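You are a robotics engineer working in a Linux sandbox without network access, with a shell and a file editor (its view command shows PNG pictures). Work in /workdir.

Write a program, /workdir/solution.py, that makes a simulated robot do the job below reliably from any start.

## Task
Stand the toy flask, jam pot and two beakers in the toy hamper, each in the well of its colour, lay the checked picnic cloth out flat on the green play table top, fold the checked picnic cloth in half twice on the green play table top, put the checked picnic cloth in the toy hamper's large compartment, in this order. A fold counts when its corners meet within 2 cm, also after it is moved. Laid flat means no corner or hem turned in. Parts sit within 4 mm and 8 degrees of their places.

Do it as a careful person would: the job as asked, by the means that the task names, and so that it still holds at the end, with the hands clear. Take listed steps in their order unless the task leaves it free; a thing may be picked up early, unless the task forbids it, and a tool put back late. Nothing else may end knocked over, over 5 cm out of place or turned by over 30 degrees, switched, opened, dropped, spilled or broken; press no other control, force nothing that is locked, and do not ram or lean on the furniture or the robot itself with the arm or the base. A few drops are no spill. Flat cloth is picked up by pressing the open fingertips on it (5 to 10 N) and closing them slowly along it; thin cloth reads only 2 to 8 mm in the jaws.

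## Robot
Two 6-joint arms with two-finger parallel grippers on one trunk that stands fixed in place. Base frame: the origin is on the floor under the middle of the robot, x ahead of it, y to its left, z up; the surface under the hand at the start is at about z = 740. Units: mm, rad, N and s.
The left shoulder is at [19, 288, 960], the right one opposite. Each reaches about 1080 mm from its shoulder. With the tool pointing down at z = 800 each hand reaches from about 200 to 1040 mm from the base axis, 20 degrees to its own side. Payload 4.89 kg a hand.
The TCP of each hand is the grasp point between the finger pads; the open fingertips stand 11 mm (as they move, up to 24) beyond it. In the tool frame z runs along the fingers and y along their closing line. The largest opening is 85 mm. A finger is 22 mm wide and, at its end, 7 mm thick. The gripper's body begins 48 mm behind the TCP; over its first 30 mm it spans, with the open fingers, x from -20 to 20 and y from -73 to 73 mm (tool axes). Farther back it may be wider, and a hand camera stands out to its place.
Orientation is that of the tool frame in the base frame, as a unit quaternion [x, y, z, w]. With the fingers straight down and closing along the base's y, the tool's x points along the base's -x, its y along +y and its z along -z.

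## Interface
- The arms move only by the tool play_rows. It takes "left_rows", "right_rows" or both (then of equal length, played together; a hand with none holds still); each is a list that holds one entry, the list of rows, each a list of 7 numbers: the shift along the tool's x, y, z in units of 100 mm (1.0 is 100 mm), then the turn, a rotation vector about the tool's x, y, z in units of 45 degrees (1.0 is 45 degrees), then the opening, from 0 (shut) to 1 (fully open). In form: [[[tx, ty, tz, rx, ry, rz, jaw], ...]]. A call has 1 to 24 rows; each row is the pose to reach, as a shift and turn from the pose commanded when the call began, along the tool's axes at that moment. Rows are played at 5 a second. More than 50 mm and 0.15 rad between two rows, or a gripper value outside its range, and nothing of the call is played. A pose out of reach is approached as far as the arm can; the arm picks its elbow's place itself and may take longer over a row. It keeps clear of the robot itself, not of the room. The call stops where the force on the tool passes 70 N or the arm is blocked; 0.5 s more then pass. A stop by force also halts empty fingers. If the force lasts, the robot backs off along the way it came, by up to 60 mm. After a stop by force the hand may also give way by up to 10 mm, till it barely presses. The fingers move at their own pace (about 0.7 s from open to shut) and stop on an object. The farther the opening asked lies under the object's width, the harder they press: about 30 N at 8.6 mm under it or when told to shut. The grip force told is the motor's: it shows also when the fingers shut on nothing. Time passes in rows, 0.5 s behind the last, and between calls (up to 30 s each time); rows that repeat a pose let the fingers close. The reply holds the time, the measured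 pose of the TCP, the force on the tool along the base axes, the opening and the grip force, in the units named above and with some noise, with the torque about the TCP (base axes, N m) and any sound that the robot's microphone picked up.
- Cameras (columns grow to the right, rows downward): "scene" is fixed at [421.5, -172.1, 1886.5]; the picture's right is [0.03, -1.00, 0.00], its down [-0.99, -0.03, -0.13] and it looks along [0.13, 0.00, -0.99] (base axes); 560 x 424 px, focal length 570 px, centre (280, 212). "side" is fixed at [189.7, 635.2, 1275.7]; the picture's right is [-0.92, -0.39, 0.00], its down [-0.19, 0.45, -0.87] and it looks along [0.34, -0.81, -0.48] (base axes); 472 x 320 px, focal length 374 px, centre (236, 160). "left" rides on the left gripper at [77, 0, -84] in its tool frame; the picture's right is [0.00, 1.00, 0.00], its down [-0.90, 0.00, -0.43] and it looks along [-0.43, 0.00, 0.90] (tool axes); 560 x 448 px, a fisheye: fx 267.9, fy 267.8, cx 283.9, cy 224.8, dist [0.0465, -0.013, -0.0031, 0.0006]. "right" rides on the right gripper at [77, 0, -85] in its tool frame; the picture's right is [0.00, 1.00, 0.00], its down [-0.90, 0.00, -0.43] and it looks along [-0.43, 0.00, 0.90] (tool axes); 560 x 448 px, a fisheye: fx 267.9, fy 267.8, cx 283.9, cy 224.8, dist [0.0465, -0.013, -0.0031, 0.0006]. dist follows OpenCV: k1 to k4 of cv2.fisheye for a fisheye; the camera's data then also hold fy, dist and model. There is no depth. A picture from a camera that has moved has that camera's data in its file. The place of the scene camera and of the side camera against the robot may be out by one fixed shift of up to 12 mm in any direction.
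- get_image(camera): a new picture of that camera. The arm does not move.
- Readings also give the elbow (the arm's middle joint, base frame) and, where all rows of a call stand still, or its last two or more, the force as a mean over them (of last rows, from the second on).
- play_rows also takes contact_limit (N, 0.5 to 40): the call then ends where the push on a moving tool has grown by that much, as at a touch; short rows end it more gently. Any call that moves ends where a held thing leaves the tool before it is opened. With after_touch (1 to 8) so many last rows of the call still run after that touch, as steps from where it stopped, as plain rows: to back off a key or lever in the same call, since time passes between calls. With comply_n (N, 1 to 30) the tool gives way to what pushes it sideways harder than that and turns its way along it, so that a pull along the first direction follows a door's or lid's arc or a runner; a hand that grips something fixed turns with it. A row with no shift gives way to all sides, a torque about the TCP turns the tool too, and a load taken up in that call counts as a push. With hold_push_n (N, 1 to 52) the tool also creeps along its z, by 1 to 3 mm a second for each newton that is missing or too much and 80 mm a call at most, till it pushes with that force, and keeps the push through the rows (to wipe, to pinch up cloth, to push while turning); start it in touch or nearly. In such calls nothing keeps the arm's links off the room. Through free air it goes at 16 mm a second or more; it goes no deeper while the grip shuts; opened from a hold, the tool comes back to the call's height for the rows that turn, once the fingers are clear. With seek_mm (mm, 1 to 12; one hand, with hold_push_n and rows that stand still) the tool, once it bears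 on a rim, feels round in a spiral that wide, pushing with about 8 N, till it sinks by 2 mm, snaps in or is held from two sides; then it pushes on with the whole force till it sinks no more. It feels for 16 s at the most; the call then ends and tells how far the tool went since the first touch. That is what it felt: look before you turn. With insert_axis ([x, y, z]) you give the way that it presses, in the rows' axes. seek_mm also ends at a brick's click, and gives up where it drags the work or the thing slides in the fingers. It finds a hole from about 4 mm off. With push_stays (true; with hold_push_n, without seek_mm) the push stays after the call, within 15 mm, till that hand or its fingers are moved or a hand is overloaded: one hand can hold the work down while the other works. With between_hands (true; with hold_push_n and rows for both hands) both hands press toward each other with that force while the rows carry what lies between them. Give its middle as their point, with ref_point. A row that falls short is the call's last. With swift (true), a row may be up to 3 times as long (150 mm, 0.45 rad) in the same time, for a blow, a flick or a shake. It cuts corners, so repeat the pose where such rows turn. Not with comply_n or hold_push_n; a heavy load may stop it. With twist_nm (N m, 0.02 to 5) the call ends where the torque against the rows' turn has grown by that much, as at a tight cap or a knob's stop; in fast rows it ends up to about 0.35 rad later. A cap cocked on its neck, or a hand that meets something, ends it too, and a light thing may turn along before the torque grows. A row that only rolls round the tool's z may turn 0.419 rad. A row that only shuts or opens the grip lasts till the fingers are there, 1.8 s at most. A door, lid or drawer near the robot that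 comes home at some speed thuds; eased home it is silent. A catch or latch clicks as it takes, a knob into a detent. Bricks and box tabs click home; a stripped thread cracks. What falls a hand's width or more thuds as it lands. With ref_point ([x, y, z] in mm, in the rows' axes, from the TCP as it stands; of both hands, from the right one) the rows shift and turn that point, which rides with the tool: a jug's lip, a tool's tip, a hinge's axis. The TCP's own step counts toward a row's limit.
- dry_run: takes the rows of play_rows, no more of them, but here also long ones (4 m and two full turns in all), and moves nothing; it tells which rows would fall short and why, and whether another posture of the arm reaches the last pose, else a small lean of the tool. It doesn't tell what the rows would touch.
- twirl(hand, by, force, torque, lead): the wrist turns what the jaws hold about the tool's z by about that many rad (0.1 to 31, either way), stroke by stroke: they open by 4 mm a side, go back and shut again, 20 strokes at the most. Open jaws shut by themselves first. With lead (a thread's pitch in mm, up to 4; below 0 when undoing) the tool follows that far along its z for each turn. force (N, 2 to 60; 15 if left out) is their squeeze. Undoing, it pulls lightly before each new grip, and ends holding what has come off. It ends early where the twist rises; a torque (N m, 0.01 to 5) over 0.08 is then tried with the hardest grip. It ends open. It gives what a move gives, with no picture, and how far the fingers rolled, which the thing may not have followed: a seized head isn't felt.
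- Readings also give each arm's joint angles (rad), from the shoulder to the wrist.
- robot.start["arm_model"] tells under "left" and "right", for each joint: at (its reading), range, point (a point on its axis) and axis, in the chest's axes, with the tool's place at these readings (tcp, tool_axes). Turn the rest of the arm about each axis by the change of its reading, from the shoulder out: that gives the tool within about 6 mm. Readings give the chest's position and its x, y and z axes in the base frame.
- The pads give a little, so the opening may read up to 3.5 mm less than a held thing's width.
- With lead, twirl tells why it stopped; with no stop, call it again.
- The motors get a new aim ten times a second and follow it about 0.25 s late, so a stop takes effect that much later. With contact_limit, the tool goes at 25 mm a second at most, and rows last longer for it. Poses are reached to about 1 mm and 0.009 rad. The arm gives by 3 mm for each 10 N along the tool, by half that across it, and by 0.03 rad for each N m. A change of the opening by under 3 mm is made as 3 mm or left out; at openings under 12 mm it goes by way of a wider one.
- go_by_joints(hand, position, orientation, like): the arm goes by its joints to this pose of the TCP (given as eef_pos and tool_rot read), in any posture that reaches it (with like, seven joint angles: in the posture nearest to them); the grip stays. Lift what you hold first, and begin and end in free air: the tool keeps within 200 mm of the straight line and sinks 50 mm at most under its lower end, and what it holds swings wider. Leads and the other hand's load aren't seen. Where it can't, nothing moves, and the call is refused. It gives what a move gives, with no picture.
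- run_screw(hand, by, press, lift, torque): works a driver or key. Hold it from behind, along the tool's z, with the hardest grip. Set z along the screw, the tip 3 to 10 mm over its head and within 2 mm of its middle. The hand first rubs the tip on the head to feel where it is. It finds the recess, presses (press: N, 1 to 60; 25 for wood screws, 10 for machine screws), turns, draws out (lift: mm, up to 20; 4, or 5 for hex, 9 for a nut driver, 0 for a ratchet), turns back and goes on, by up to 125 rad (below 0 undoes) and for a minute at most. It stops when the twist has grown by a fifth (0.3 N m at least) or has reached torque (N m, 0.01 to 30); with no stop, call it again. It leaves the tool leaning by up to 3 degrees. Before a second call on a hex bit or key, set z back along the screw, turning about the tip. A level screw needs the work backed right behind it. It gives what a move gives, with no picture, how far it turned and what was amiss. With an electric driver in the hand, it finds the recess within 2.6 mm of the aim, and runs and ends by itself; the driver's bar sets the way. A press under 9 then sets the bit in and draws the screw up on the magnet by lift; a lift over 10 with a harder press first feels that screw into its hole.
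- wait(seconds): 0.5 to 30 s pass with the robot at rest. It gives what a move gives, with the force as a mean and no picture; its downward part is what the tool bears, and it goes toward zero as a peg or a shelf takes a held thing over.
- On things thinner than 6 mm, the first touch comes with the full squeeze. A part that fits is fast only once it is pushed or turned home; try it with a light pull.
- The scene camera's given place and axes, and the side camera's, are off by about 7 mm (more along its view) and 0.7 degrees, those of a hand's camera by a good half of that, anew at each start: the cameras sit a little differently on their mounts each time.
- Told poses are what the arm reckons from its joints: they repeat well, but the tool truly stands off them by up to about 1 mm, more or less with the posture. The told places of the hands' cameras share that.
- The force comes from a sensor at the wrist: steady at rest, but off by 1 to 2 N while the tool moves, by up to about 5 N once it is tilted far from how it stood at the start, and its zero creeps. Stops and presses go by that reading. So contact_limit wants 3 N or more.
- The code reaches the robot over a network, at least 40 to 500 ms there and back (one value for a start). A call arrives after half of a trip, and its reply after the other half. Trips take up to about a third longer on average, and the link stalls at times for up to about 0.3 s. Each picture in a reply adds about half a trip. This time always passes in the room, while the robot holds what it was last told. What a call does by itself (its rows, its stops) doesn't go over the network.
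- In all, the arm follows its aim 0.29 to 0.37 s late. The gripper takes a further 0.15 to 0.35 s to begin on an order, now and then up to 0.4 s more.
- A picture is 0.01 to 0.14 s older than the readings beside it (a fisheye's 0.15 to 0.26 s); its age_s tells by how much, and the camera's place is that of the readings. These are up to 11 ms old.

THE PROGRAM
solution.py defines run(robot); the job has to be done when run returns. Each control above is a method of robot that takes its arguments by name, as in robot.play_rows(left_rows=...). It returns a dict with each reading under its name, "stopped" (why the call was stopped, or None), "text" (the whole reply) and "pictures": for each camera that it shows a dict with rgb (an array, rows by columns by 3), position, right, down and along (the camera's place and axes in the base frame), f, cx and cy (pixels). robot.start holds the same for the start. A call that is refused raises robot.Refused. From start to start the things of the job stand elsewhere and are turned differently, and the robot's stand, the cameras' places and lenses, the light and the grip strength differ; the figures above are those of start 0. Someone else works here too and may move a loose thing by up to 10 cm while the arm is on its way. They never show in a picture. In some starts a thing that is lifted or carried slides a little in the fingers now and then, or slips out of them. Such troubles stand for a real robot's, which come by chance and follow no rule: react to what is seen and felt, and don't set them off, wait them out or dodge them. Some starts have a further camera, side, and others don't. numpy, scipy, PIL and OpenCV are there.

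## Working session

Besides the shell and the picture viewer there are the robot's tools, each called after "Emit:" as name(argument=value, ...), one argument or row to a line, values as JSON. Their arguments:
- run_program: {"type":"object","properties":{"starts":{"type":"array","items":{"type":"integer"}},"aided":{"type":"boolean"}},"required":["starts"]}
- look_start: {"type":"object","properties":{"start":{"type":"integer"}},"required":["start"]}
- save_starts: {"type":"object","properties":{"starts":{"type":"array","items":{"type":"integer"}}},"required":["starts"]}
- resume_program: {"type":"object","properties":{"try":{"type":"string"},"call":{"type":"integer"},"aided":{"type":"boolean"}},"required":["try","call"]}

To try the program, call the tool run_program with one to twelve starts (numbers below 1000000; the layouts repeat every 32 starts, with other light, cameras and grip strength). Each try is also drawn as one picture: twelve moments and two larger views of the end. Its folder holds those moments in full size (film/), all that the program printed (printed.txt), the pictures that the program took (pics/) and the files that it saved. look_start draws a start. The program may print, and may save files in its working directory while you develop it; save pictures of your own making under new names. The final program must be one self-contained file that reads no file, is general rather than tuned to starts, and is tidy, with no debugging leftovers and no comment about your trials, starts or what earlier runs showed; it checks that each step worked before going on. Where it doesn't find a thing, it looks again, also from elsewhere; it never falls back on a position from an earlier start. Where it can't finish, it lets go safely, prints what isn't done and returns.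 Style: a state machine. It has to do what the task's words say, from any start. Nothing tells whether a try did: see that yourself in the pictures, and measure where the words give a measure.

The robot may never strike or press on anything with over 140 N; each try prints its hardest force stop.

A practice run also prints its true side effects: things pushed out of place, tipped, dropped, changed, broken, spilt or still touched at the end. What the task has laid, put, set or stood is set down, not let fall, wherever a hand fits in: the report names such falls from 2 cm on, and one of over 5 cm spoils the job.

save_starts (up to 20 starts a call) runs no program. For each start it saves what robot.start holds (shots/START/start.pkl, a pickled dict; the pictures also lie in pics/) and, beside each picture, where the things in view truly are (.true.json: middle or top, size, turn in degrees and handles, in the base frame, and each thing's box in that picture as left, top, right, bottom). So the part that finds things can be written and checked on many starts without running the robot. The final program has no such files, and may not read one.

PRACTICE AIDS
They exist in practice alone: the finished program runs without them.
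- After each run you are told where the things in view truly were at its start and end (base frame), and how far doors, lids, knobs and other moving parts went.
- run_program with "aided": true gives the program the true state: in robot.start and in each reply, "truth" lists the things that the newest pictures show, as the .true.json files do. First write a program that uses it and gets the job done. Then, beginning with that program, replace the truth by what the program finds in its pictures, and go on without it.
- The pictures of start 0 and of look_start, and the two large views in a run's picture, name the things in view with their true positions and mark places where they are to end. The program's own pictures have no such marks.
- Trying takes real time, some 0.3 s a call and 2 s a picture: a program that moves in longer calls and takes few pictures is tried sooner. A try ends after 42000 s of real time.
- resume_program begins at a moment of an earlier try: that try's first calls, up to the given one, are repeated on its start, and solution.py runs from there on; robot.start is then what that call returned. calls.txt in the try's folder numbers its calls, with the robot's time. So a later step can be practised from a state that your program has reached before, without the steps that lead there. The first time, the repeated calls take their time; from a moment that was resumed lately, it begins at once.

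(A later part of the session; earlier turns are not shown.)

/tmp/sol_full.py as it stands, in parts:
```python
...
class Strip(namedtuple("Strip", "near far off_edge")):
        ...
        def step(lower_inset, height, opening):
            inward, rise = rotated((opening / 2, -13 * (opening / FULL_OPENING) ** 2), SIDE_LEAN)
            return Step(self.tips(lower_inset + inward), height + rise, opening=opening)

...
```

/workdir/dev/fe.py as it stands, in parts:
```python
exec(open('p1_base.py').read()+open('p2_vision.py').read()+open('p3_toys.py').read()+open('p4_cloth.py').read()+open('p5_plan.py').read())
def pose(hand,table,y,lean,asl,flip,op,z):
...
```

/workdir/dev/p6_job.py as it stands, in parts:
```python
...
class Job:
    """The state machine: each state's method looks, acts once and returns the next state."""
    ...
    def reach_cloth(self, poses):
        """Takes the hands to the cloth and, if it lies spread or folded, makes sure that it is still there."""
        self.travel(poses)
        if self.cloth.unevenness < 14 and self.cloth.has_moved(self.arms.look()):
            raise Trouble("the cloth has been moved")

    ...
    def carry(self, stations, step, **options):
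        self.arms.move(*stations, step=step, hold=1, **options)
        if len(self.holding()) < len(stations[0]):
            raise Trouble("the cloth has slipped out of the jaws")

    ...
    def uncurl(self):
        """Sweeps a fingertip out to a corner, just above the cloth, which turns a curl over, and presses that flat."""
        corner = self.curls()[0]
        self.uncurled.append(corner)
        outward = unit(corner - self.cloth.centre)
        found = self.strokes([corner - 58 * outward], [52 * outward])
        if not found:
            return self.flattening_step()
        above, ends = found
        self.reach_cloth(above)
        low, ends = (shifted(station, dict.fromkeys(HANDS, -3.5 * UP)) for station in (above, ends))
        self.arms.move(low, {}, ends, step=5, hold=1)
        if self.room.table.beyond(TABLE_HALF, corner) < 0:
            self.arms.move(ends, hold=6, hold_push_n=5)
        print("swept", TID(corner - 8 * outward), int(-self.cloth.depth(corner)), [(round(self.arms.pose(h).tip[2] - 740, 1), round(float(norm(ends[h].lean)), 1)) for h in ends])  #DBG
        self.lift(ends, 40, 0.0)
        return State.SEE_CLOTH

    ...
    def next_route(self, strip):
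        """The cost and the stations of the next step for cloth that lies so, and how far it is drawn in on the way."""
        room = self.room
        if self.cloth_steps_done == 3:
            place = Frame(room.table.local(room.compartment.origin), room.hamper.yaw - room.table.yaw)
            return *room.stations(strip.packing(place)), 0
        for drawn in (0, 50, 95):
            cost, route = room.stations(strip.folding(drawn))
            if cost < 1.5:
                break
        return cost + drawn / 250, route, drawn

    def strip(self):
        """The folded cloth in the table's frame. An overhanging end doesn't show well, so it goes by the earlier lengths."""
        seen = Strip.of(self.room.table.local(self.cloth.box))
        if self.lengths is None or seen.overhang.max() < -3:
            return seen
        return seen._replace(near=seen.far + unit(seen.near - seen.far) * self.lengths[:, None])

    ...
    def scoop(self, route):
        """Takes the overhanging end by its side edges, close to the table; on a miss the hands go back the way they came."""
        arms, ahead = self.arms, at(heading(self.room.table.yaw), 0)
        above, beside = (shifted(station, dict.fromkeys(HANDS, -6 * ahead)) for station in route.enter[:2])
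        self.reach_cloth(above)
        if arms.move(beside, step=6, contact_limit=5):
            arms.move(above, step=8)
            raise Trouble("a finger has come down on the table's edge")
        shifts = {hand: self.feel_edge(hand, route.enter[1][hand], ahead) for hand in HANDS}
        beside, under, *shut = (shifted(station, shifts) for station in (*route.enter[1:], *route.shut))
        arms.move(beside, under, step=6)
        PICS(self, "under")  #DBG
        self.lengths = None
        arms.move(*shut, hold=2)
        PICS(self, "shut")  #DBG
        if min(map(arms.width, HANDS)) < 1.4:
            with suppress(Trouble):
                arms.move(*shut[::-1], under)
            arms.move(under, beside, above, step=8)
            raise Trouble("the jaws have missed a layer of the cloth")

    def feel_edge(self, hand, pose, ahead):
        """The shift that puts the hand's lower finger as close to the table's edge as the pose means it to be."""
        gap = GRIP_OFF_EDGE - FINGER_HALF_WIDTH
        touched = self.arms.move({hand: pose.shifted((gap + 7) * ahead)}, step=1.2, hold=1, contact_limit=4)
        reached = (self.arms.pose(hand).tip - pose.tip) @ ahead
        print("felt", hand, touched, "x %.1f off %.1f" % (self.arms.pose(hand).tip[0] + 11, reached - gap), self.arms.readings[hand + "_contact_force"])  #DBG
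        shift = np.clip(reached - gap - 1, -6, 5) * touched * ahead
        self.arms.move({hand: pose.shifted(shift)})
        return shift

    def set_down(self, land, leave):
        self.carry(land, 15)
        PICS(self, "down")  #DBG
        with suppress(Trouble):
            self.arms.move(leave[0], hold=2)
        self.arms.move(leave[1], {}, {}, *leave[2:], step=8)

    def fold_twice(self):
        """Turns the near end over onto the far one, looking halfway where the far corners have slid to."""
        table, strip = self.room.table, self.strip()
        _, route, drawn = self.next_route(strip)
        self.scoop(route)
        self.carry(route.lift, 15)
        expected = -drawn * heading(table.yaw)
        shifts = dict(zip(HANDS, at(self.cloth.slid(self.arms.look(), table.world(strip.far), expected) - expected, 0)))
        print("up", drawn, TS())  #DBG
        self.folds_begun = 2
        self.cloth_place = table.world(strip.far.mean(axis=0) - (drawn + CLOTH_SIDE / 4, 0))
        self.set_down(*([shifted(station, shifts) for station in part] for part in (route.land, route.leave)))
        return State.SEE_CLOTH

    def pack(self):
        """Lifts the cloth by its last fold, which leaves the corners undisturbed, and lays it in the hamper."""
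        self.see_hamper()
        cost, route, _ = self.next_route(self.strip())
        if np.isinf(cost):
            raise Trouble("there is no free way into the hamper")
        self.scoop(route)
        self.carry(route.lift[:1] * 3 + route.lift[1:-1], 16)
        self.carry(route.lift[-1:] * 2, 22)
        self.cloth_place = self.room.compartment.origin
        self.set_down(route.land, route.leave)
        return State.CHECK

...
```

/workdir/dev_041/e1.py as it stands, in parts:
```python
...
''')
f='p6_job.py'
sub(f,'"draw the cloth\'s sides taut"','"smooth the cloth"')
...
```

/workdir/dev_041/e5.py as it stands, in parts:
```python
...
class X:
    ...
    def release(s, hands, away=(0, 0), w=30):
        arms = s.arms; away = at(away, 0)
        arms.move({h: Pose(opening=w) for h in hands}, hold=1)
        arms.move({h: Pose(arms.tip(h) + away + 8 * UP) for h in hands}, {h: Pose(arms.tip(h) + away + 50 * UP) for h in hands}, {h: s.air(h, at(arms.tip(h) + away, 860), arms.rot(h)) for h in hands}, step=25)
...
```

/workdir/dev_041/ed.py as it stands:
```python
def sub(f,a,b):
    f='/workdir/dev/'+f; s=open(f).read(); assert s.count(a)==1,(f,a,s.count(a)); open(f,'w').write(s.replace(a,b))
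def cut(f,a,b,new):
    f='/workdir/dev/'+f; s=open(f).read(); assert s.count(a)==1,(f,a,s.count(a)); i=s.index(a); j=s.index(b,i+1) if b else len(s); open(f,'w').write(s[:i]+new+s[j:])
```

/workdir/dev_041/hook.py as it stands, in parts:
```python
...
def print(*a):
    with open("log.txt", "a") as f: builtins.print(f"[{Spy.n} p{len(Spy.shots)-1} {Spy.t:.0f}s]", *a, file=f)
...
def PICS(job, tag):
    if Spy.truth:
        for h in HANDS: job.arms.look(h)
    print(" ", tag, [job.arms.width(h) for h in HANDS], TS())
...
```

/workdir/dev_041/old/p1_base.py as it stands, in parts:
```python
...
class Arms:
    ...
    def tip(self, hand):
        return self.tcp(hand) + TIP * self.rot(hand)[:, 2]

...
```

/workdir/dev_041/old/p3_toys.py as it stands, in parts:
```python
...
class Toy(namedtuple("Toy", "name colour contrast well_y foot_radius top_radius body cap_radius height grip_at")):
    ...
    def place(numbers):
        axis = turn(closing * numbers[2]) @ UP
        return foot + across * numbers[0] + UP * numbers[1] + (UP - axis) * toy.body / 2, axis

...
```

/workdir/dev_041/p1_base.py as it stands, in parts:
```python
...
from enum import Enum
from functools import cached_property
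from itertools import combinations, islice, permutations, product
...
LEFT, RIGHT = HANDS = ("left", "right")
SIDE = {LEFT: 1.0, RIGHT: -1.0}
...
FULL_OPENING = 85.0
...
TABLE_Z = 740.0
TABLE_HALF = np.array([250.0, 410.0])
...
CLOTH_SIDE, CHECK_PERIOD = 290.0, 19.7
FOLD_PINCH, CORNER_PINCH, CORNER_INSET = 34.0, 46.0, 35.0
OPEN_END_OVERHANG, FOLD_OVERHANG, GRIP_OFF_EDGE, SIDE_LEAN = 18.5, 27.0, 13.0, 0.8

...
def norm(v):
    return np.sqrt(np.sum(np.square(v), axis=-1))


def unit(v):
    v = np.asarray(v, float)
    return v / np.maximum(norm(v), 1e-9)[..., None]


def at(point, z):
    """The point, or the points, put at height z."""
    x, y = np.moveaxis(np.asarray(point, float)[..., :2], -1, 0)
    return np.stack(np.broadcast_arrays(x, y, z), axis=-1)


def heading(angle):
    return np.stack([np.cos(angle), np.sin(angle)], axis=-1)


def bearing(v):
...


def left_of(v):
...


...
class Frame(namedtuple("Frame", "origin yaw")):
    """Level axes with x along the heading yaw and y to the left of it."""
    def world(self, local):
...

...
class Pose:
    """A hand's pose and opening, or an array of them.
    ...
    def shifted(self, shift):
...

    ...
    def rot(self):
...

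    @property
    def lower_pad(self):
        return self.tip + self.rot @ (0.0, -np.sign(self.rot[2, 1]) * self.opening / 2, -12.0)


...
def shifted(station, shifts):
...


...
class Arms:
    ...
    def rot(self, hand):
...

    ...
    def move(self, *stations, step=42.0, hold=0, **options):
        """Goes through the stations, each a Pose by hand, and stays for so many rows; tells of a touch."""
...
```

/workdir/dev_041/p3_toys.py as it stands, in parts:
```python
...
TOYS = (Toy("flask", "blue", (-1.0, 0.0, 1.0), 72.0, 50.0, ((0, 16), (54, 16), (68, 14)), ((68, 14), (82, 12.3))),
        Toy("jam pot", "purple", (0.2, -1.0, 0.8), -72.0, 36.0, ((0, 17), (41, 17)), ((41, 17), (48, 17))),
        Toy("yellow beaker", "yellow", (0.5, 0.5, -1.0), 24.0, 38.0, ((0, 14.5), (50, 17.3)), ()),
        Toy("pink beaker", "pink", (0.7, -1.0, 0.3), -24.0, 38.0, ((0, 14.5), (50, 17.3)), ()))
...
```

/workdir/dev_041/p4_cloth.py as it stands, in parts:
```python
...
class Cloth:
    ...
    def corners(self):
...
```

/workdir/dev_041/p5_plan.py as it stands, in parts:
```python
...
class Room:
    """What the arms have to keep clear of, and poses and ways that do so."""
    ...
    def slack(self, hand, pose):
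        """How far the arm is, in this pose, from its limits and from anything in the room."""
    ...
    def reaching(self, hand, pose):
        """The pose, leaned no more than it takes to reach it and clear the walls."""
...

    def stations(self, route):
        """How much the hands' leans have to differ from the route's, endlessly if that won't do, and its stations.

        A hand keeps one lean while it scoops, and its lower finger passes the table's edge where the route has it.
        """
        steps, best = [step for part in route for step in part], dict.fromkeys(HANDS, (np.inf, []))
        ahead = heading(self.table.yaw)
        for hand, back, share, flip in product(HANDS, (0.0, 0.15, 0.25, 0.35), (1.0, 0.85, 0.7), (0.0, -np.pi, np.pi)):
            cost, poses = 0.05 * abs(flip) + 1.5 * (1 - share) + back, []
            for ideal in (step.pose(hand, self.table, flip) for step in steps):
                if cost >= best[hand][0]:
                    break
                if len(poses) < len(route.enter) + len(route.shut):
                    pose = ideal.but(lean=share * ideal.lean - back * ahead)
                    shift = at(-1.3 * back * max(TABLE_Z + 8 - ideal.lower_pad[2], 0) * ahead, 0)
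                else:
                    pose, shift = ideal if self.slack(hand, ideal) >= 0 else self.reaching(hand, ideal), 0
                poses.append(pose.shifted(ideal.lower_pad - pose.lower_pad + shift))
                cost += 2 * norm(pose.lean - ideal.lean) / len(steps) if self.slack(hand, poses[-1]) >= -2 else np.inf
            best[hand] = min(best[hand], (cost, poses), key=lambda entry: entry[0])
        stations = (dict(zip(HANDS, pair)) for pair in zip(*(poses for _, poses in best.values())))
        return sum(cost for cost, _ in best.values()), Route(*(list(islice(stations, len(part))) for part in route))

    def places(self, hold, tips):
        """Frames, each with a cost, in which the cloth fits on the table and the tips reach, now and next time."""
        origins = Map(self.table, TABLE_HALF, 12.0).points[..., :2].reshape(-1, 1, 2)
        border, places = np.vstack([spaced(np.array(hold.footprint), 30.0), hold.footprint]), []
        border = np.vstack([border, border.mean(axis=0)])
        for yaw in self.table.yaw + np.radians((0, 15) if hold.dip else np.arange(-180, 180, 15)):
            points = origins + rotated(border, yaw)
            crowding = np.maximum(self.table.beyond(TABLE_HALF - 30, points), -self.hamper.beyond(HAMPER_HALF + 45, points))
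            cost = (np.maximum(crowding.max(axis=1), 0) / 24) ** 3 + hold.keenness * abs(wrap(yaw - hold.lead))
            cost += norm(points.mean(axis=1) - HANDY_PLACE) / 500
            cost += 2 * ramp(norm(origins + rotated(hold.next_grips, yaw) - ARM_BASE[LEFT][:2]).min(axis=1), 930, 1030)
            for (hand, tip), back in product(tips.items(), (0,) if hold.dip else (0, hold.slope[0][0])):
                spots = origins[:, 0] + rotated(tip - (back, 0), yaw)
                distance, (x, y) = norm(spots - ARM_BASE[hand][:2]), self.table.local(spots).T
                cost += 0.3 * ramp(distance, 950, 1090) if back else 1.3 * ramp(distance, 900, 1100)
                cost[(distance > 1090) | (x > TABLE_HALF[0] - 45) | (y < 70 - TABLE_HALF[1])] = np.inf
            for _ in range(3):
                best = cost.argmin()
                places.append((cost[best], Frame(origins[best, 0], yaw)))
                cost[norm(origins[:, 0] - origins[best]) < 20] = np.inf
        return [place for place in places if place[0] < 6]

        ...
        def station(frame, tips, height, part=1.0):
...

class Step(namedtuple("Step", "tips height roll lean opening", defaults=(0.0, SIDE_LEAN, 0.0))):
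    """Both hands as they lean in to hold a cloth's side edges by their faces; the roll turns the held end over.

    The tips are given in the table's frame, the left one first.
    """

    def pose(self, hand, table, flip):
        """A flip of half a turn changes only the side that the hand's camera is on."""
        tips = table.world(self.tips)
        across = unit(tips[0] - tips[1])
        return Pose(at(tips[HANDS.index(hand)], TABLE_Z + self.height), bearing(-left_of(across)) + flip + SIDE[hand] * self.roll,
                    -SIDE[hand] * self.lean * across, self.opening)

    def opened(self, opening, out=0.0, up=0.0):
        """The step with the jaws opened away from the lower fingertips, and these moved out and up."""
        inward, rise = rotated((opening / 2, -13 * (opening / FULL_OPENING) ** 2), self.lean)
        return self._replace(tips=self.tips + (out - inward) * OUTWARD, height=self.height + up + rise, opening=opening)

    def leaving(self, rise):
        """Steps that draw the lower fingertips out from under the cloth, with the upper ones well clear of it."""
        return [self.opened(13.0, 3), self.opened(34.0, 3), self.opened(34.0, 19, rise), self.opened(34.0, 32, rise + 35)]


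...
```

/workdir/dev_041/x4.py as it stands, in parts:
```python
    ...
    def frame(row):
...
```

View /workdir/dev/m.png

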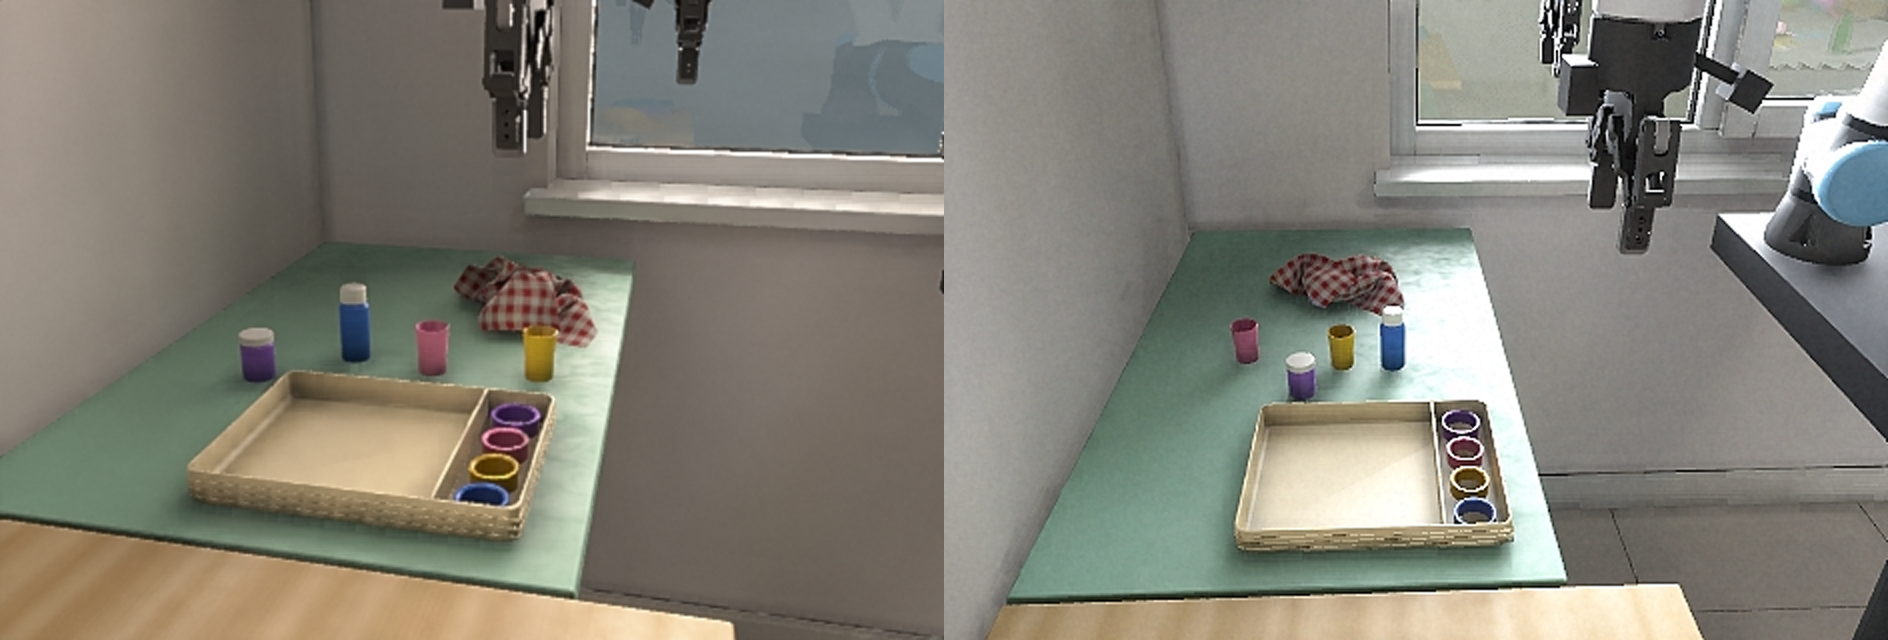

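```bash
cd /workdir/dev; cat ed.py; cat x11.py; cat > ed8.py <<'E'
from ed import *
sub('p1_base.py','''    def lower_pad(self):
        return self.tip + self.rot @ (0.0, -np.sign(self.rot[2, 1]) * self.opening / 2, -12.0)
''','''    def lower_fingertip(self):
        drawn_back = 13 * (self.opening / FULL_OPENING) ** 2
        return self.tip + self.rot @ (0.0, -np.sign(self.rot[2, 1]) * self.opening / 2, -drawn_back)
''')
sub('p1_base.py','OPEN_END_OVERHANG, FOLD_OVERHANG, GRIP_OFF_EDGE, SIDE_LEAN = 18.5, 27.0, 13.0, 0.8','OPEN_END_OVERHANG, FOLD_OVERHANG, GRIP_OFF_EDGE = 18.5, 27.0, 12.5')
cut('p5_plan.py','    def stations(self, route):','    def places(self, hold, tips):','''    def stations(self, route_for):
        """What the best way along a route costs, endlessly much if there is none, and its stations.

        The route depends on how far a hand leans as it scoops. The flatter it lies, the less it wedges the cloth aside.
        """
        best = dict.fromkeys(HANDS, (np.inf, []))
        for lean in (1.1, 1.0, 0.9, 0.8, 0.7, 0.6):
            route = route_for(lean)
            steps, scooping = [step for part in route for step in part], len(route.enter) + len(route.shut)
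            for hand, aslant, flip in product(HANDS, (0.2, 0.35, 0.1, 0.0, -0.2, -0.35), (0.0, -np.pi, np.pi)):
                cost, poses = 1.1 - lean + 0.6 * abs(aslant - 0.2) + 0.03 * abs(flip), []
                for ideal in (step.pose(hand, self.table, aslant, flip) for step in steps):
                    if cost >= best[hand][0]:
                        break
                    pose = ideal if len(poses) < scooping or self.slack(hand, ideal) >= 0 else self.reaching(hand, ideal)
                    poses.append(pose.shifted(ideal.lower_fingertip - pose.lower_fingertip))
                    cost += 2 * norm(pose.lean - ideal.lean) / len(steps) if self.slack(hand, poses[-1]) >= -2 else np.inf
                best[hand] = min(best[hand], (cost, poses), key=lambda entry: entry[0])
        stations = (dict(zip(HANDS, pair)) for pair in zip(*(poses for _, poses in best.values())))
        return sum(cost for cost, _ in best.values()), Route(*(list(islice(stations, len(part))) for part in route))

''')
s=open('p5_plan.py').read(); s=s[:s.index('class Step(')]+'''class Step(namedtuple("Step", "tips height roll lean opening", defaults=(0.0,))):
    """Both hands as they lean in to hold a cloth's side edges by their faces; the roll turns the held end over.

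    The places of the lower fingertips are given in the table's frame, the left one first.
    """

    def pose(self, hand, table, aslant, flip):
        """Pointing aslant toward the table keeps the knuckles off its edge; else the hand keeps back while it is low.

        A flip of half a turn changes only the side that the hand's camera is on.
        """
        back = 1.05 * max(0.08 - aslant, 0) * max(8 - self.height, 0) * (self.roll == 0)
        tips = table.world(self.tips - (back, 0))
        yaw = bearing(left_of(tips[1] - tips[0])) + SIDE[hand] * aslant * np.cos(self.roll)
        pose = Pose(at(tips[HANDS.index(hand)], TABLE_Z + self.height), yaw + flip + SIDE[hand] * self.roll,
                    -SIDE[hand] * self.lean * left_of(heading(yaw)), self.opening)
        return pose.shifted(pose.tip - pose.lower_fingertip)

    def opened(self, opening, out=0.0, up=0.0):
        return self._replace(tips=self.tips + out * OUTWARD, height=self.height + up, opening=opening)

    def leaving(self, out, rise):
        """Steps that draw the lower fingertips out from under the cloth, with the upper ones well clear of it."""
        return [self.opened(13.0, 3), self.opened(34.0, 3), self.opened(34.0, out, rise), self.opened(34.0, out + 13, rise + 35)]


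Route = namedtuple("Route", "enter shut lift land leave pin", defaults=([],))
OUTWARD = np.array([(0.0, 1.0), (0.0, -1.0)])


class Strip(namedtuple("Strip", "near far")):
    """Folded cloth at the table's near edge: its near and its far corners in the table's frame, the left ones first."""

    @classmethod
    def of(cls, corners):
        return cls(*(end[np.argsort(-end[:, 1])] for end in corners[np.argsort(corners[:, 0])].reshape(2, 2, 2)))

    @property
    def overhang(self):
        return -TABLE_HALF[0] - self.near[:, 0]

    def tips(self, inset):
        part = (-TABLE_HALF[0] - GRIP_OFF_EDGE - self.near[:, :1]) / (self.far - self.near)[:, :1]
        return self.near + part * (self.far - self.near) - inset * OUTWARD

    def scoop(self, inset, lean):
        """Steps that bring the lower fingertips under the drooping side edges, and steps that raise them as the jaws shut."""
        held = Step(self.tips(inset), 1.0, 0.0, lean)
        widest = min((35 + inset / np.tan(lean)) / np.sin(lean), 62.0)
        depth = widest * np.sin(lean) - 18
        return ([held.opened(widest, out, up) for out, up in ((inset + 11, 13), (inset + 11, -depth), (0, -depth))],
                [held.opened(opening, 0, -depth * (opening / widest) ** 2) for opening in (*np.linspace(widest - 5, 14, 7), 0.0)])

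    def folding(self, drawn, lean):
        """The route that lays the near end on the far one, once the cloth is drawn that far toward the robot."""
        inset, along = 15, unit(self.far - self.near)
        tips = self.tips(inset)
        beyond_tips = (tips - self.near)[:, :1] - 4 + drawn / 30
        start, end = tips - (drawn, 0), self.far - inset * OUTWARD - along * beyond_tips - (drawn, 0)
        rising = [(-0.06, 50, 0.4)] if drawn else [(0.03, 20, 0.25), (0.16, 56, 0.8)]
        rising += [(0.33, 105, 1.3), (0.5, norm(end - start).mean() / 2 - 14, np.pi / 2)]
        lift, land = ([Step(start + part * (end - start) - 3 * np.sin(roll) * OUTWARD, height, roll, leaning)
                       for part, height, roll, leaning in half] for half in (
            [(part, height, roll, min(lean + height / 300, 1.05)) for part, height, roll in rising],
            [(0.67, 105, 1.85, 1.05), (0.85, 52, 2.35, 0.95), (0.96, 24, 2.9, 0.85), (1.0, 11, np.pi, 0.85)]))
        pin = [Step(end - 14 * (OUTWARD + along), height, np.pi, 0.6) for height in (46, 16, -2)]
        return Route(*self.scoop(inset, lean), lift, land, land[-1].leaving(inset + 11, 2), pin)

    def packing(self, place, lean):
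        """The route that hangs the cloth by its near end and draws it over the far rim into the compartment's frame.

        The rim combs the free corners backward. The hands come a little closer, since rolling them stretches the
        cloth between their fingertips.
        """
        inset = 20
        tips = self.tips(inset + 4)
        length, across = np.mean(self.far[:, 0] - tips[:, 0]), norm(tips[0] - tips[1]) / 2 * OUTWARD
        behind, over, short, end = (place.world(across + (x, 0)) for x in (114, 40, -20, CLOTH_SIDE / 4 - length))
        lift = [Step(tips + (ahead, 0), height, roll, min(lean + height / 300, 1.0)) for ahead, height, roll in (
            (0, 14, 0.0), (10, 32, 0.3), (70, 120, 0.8), (110, length + 50, 0.9))]
        land = [Step(behind, length + 12, 0.9, 1.0), Step(over, 102, 0.7, 0.9), Step(short, 55, 0.35, 0.8),
                Step(end + 2 * OUTWARD, 15, 0.0, 0.55)]
        return Route(*self.scoop(inset, lean), [*lift, Step(behind, length + 50, 0.9, 1.0)], land, land[-1].leaving(19, 16))
'''
open('p5_plan.py','w').write(s)
sub('p1_base.py','from functools import cached_property','from functools import cached_property, partial')
sub('p6_job.py','room.stations(strip.packing(place))','room.stations(partial(strip.packing, place))')
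sub('p6_job.py','room.stations(strip.folding(drawn))','room.stations(partial(strip.folding, drawn))')
sub('p6_job.py','''        if min(map(arms.width, HANDS)) < 1.4:
''','''        if min(map(arms.width, HANDS)) < (1.4 if self.cloth_steps_done == 2 else 2.5):
''')
cut('p6_job.py','    def set_down(self, land, leave):','    def fold_twice(self):','''    def release(self, leave, hands):
        leave = [{hand: station[hand] for hand in hands} for station in leave]
        with suppress(Trouble):
            self.arms.move(leave[0], hold=2)
        self.arms.move(leave[1], {}, {}, *leave[2:], step=8)

''')
sub('p6_job.py','''        """Turns the near end over onto the far one, looking halfway where the far corners have slid to."""
''','''        """Turns the near end over onto the far one, looking halfway where the far corners have slid to.

        A finger that is drawn out would drag the cloth along, so the other hand holds or pins it meanwhile.
        """
''')
sub('p6_job.py','''        self.set_down(*([shifted(station, shifts) for station in part] for part in (route.land, route.leave)))
''','''        land, leave, pin = ([shifted(station, shifts) for station in part] for part in (route.land, route.leave, route.pin))
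        self.carry(land, 15)
        PICS(self, "down")  #DBG
        self.release(leave, [LEFT])
        PICS(self, "half")  #DBG
        above, close, pressing = ({LEFT: station[LEFT]} for station in pin)
        self.arms.move(above, close, step=14)
        self.arms.move(pressing, step=2.5, contact_limit=4)
        print("pin", round(self.arms.pose(LEFT).tip[2] - 740, 1), self.arms.readings["left_contact_force"])  #DBG
        self.release(leave, [RIGHT])
        self.arms.move(above, step=14)
''')
sub('p6_job.py','''        self.set_down(route.land, route.leave)
''','''        self.carry(route.land, 15)
        PICS(self, "down")  #DBG
        self.release(route.leave, HANDS)
''')
sub('p6_job.py','''        self.reach_cloth(above)
        if arms.move(beside, step=6, contact_limit=5):''','''        print("slant", [(round(float(norm(p.lean)), 1), round(float(np.arcsin(unit(p.lean) @ ahead[:2])), 2), round(float(p.yaw), 1)) for p in above.values()])  #DBG
        self.reach_cloth(above)
        if arms.move(beside, step=6, contact_limit=5):''')
sub('p6_job.py','shift = np.clip(reached - gap - 1, -6, 5) * touched * ahead','shift = np.clip(reached - gap - 0.5, -6, 5) * touched * ahead')
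E
python3 ed8.py; cat > fe2.py <<'E'
import time
exec(''.join(open(f).read() for f in('p1_base.py','p2_vision.py','p3_toys.py','p4_cloth.py','p5_plan.py','p6_job.py')))
for hx,hy in ((500,-117),(500,83),(600,-17),(600,83),(650,-167),(650,33),(700,-17),(750,33),(800,83),(850,33)):
    h=Frame(np.array([hx,hy],float),0.); T=Frame(h.origin+[75,-268],0.); job=Job.__new__(Job); job.room=R=Room(T,h); R.stood=list(TOYS); print(hx,hy)
    for job.cloth_steps_done,half in((2,np.array([149,74.])),(3,np.array([74,74.]))):
        row=[]; t0=time.time()
        for y in (45,20,0,-40,-80,-120,-150):
            c=half*list(product((-1,1),repeat=2))+(half[0]-job.overhang-250,y); cost,route,drawn=job.next_route(Strip.of(c))
            row.append('%d:'%y+('%.1f'%cost+'d'*(drawn>0)+' '.join('(%.1f %.1f)'%(norm(p.lean),np.arcsin(unit(p.lean)[0])) for p in route.enter[0].values()).replace('0.','.').replace(') (',',') if np.isfinite(cost) else '-'))
        print('  ',' '.join(row),'%.0fs'%(time.time()-t0))
E
python3 fe2.py
```

```text
def sub(f,a,b):
    f='/workdir/dev/'+f; s=open(f).read(); assert s.count(a)==1,(f,a,s.count(a)); open(f,'w').write(s.replace(a,b))
def cut(f,a,b,new):
    f='/workdir/dev/'+f; s=open(f).read(); assert s.count(a)==1,(f,a,s.count(a)); i=s.index(a); j=s.index(b,i+1) if b else len(s); open(f,'w').write(s[:i]+new+s[j:])

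def _see(self):
    room, arms = self.room, self.arms
    room.table = find_near_edge(self.look_at(at(room.table.world((-150, 0)), TABLE_Z), 360), room.table)
    y0 = 18 if room.hamper.origin[1] < -50 else 0
    near = -268.5
    st = Strip.of(np.array([(near, y0 + 74), (near, y0 - 74), (near + 297, y0 + 74), (near + 297, y0 - 74.)]))
    cost, route = room.stations(st.folding(0))
    def tell(tag, pics=False):
        for h in HANDS:
            r = arms.readings; P = Posture(h, arms.pose(h))
            print(tag, h, arms.pose(h).numbers, "F", r[h + "_contact_force"], "M", r[h + "_moment"], "q", r[h + "_joint angles"], "elbow", r[h + "_elbow"], "model", P.balls[19], P.balls[15])
        if pics:
            for c in ("scene", "side", "left", "right"):
                with suppress(Exception): arms.look(c)
    ahead = at(heading(room.table.yaw), 0)
    above, beside = (shifted(s, dict.fromkeys(HANDS, -6 * ahead)) for s in route.enter[:2])
    self.travel(above); tell("above")
    for h in HANDS:
        print("touch", h, arms.move({h: beside[h]}, step=6, contact_limit=5))
    tell("beside", True)
    try:
        shifts = {hand: self.feel_edge(hand, route.enter[1][hand], ahead) for hand in HANDS}
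        b, under, *shut = (shifted(s, shifts) for s in (*route.enter[1:], *route.shut))
        arms.move(b, under, step=6); tell("under")
        for s in shut:
            arms.move(s); tell("shut")
    except Trouble as t:
        print(t); tell("stop", True)
    return State.DONE
Job.see_cloth = _see
500 -117
   45:0.7(.7 .2,1.1 .2) 20:0.7(.6 .2,1.1 .2) 0:0.7(.6 .2,1.1 .2) -40:0.6(.6 .2,1.1 .2) -80:0.9(.7 .2,.9 .3) -120:1.1(.7 .2,.8 .2) -150:1.4(.7 .2,.7 .2) 4s
   45:0.5(.6 .2,1.1 .2) 20:0.5(.6 .2,1.1 .2) 0:0.5(.6 .2,1.1 .2) -40:0.5(.6 .2,1.1 .2) -80:0.7(.7 .2,.9 .3) -120:0.7(.7 .2,.8 .2) -150:0.9(.7 .2,.7 .2) 1s
500 83
   45:- 20:- 0:- -40:- -80:- -120:- -150:- 8s
   45:- 20:- 0:- -40:- -80:- -120:- -150:- 1s
600 -17
   45:0.7(.7 .1,1.1 .2) 20:0.4(1.0 .3,1.1 .2) 0:0.3(1.0 .3,1.1 .2) -40:0.4(1.0 .3,1.1 .2) -80:1.0(.9 .3,.9 .3) -120:1.2(.8 .2,.8 .2) -150:1.4(.8 .2,.7 .2) 4s
   45:0.1(1.0 .2,1.1 .2) 20:0.1(1.0 .2,1.1 .2) 0:0.2(.9 .2,1.1 .2) -40:0.2(1.0 .3,1.1 .2) -80:0.6(.9 .3,.9 .3) -120:0.7(.8 .2,.8 .2) -150:0.8(.8 .2,.7 .2) 1s
600 83
   45:1.2(.7 .1,.9 .1) 20:0.7(1.0 .3,.9 .1) 0:0.6(1.0 .3,.9 .1) -40:0.6(1.1 .3,.9 .2) -80:1.0(1.0 .3,.8 .2) -120:1.4(1.0 .3,.6 .2) -150:- 4s
   45:0.4(1.1 .2,.8 .1) 20:0.4(1.1 .2,.8 .1) 0:0.4(1.1 .2,.8 .1) -40:0.3(1.0 .2,.9 .2) -80:0.6(.9 .2,.8 .2) -120:0.8(.9 .2,.6 .2) -150:- 1s
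650 -167
   45:0.9(.7 -.3,1.1 .2) 20:0.9(.7 -.3,1.1 .2) 0:0.8(.9 .3,1.1 .2) -40:1.0d(.6 .1,1.1 .2) -80:1.5d(.7 .2,.9 .3) -120:- -150:- 12s
   45:0.1(1.0 .2,1.1 .2) 20:0.2(1.0 .3,1.1 .2) 0:0.3(.9 .3,1.1 .2) -40:0.4(.8 .3,1.1 .2) -80:0.7(.7 .2,.9 .3) -120:0.8(.7 .2,.8 .2) -150:0.9(.7 .2,.7 .2) 1s
650 33
   45:0.8(.7 .0,1.1 .2) 20:0.6(.8 .1,1.1 .2) 0:0.3(1.0 .3,1.1 .2) -40:0.5(1.1 .3,1.1 .3) -80:0.9(1.0 .3,.9 .3) -120:1.3(.9 .2,.6 .2) -150:1.7d(1.0 .3,.6 .3) 5s
   45:0.0(1.1 .2,1.1 .2) 20:0.0(1.1 .2,1.1 .2) 0:0.1(1.0 .2,1.1 .2) -40:0.2(1.0 .2,1.1 .3) -80:0.5(.9 .2,.9 .3) -120:0.8(.9 .2,.7 .3) -150:1.0(.8 .2,.6 .3) 1s
700 -17
   45:0.7(.7 .0,1.1 .2) 20:0.9(.7 -.2,1.1 .2) 0:0.4(.9 .1,1.1 .2) -40:0.5(1.0 .2,1.1 .3) -80:1.1(.9 .2,.9 .3) -120:1.6d(.9 .2,.7 .3) -150:2.0d(1.0 .3,.6 .3) 8s
   45:0.0(1.1 .2,1.1 .2) 20:0.1(1.0 .2,1.1 .2) 0:0.1(1.0 .2,1.1 .2) -40:0.2(1.0 .2,1.1 .3) -80:0.5(1.0 .3,.9 .3) -120:0.8(.9 .2,.7 .3) -150:1.0(.8 .2,.6 .3) 1s
750 33
   45:0.9(.7 -.2,1.1 .2) 20:0.9(.7 -.2,1.0 .2) 0:0.6(1.0 .3,1.0 .2) -40:0.7(1.1 .2,.9 .2) -80:1.2(1.0 .2,.8 .3) -120:1.7d(1.0 .2,.6 .3) -150:- 8s
   45:0.0(1.1 .2,1.1 .2) 20:0.1(1.1 .2,1.0 .2) 0:0.1(1.1 .2,1.0 .2) -40:0.2(1.1 .2,.9 .2) -80:0.6(1.0 .2,.8 .3) -120:0.8(1.0 .2,.6 .3) -150:- 1s
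800 83
   45:1.4d(.7 .0,1.0 .3) 20:1.4d(.8 .0,.9 .3) 0:0.9(1.0 .3,.9 .1) -40:0.9(1.1 .2,.8 .2) -80:1.3(1.1 .2,.6 .2) -120:- -150:- 12s
   45:0.2(1.1 .2,1.0 .3) 20:0.3(1.1 .2,.9 .3) 0:0.3(1.1 .2,.8 .2) -40:0.4(1.1 .2,.8 .2) -80:0.6(1.1 .2,.6 .2) -120:- -150:- 1s
850 33
   45:1.5d(.6 -.2,1.1 .3) 20:1.4d(.7 -.2,.9 .2) 0:1.1d(1.0 .3,.9 .2) -40:1.2d(1.1 .2,.8 .2) -80:- -120:- -150:- 22s
   45:0.1(1.1 .2,1.1 .3) 20:0.2(1.1 .2,.9 .2) 0:0.2(1.1 .2,.9 .2) -40:0.4(1.1 .2,.8 .2) -80:0.6(1.1 .2,.7 .3) -120:- -150:- 1s
```

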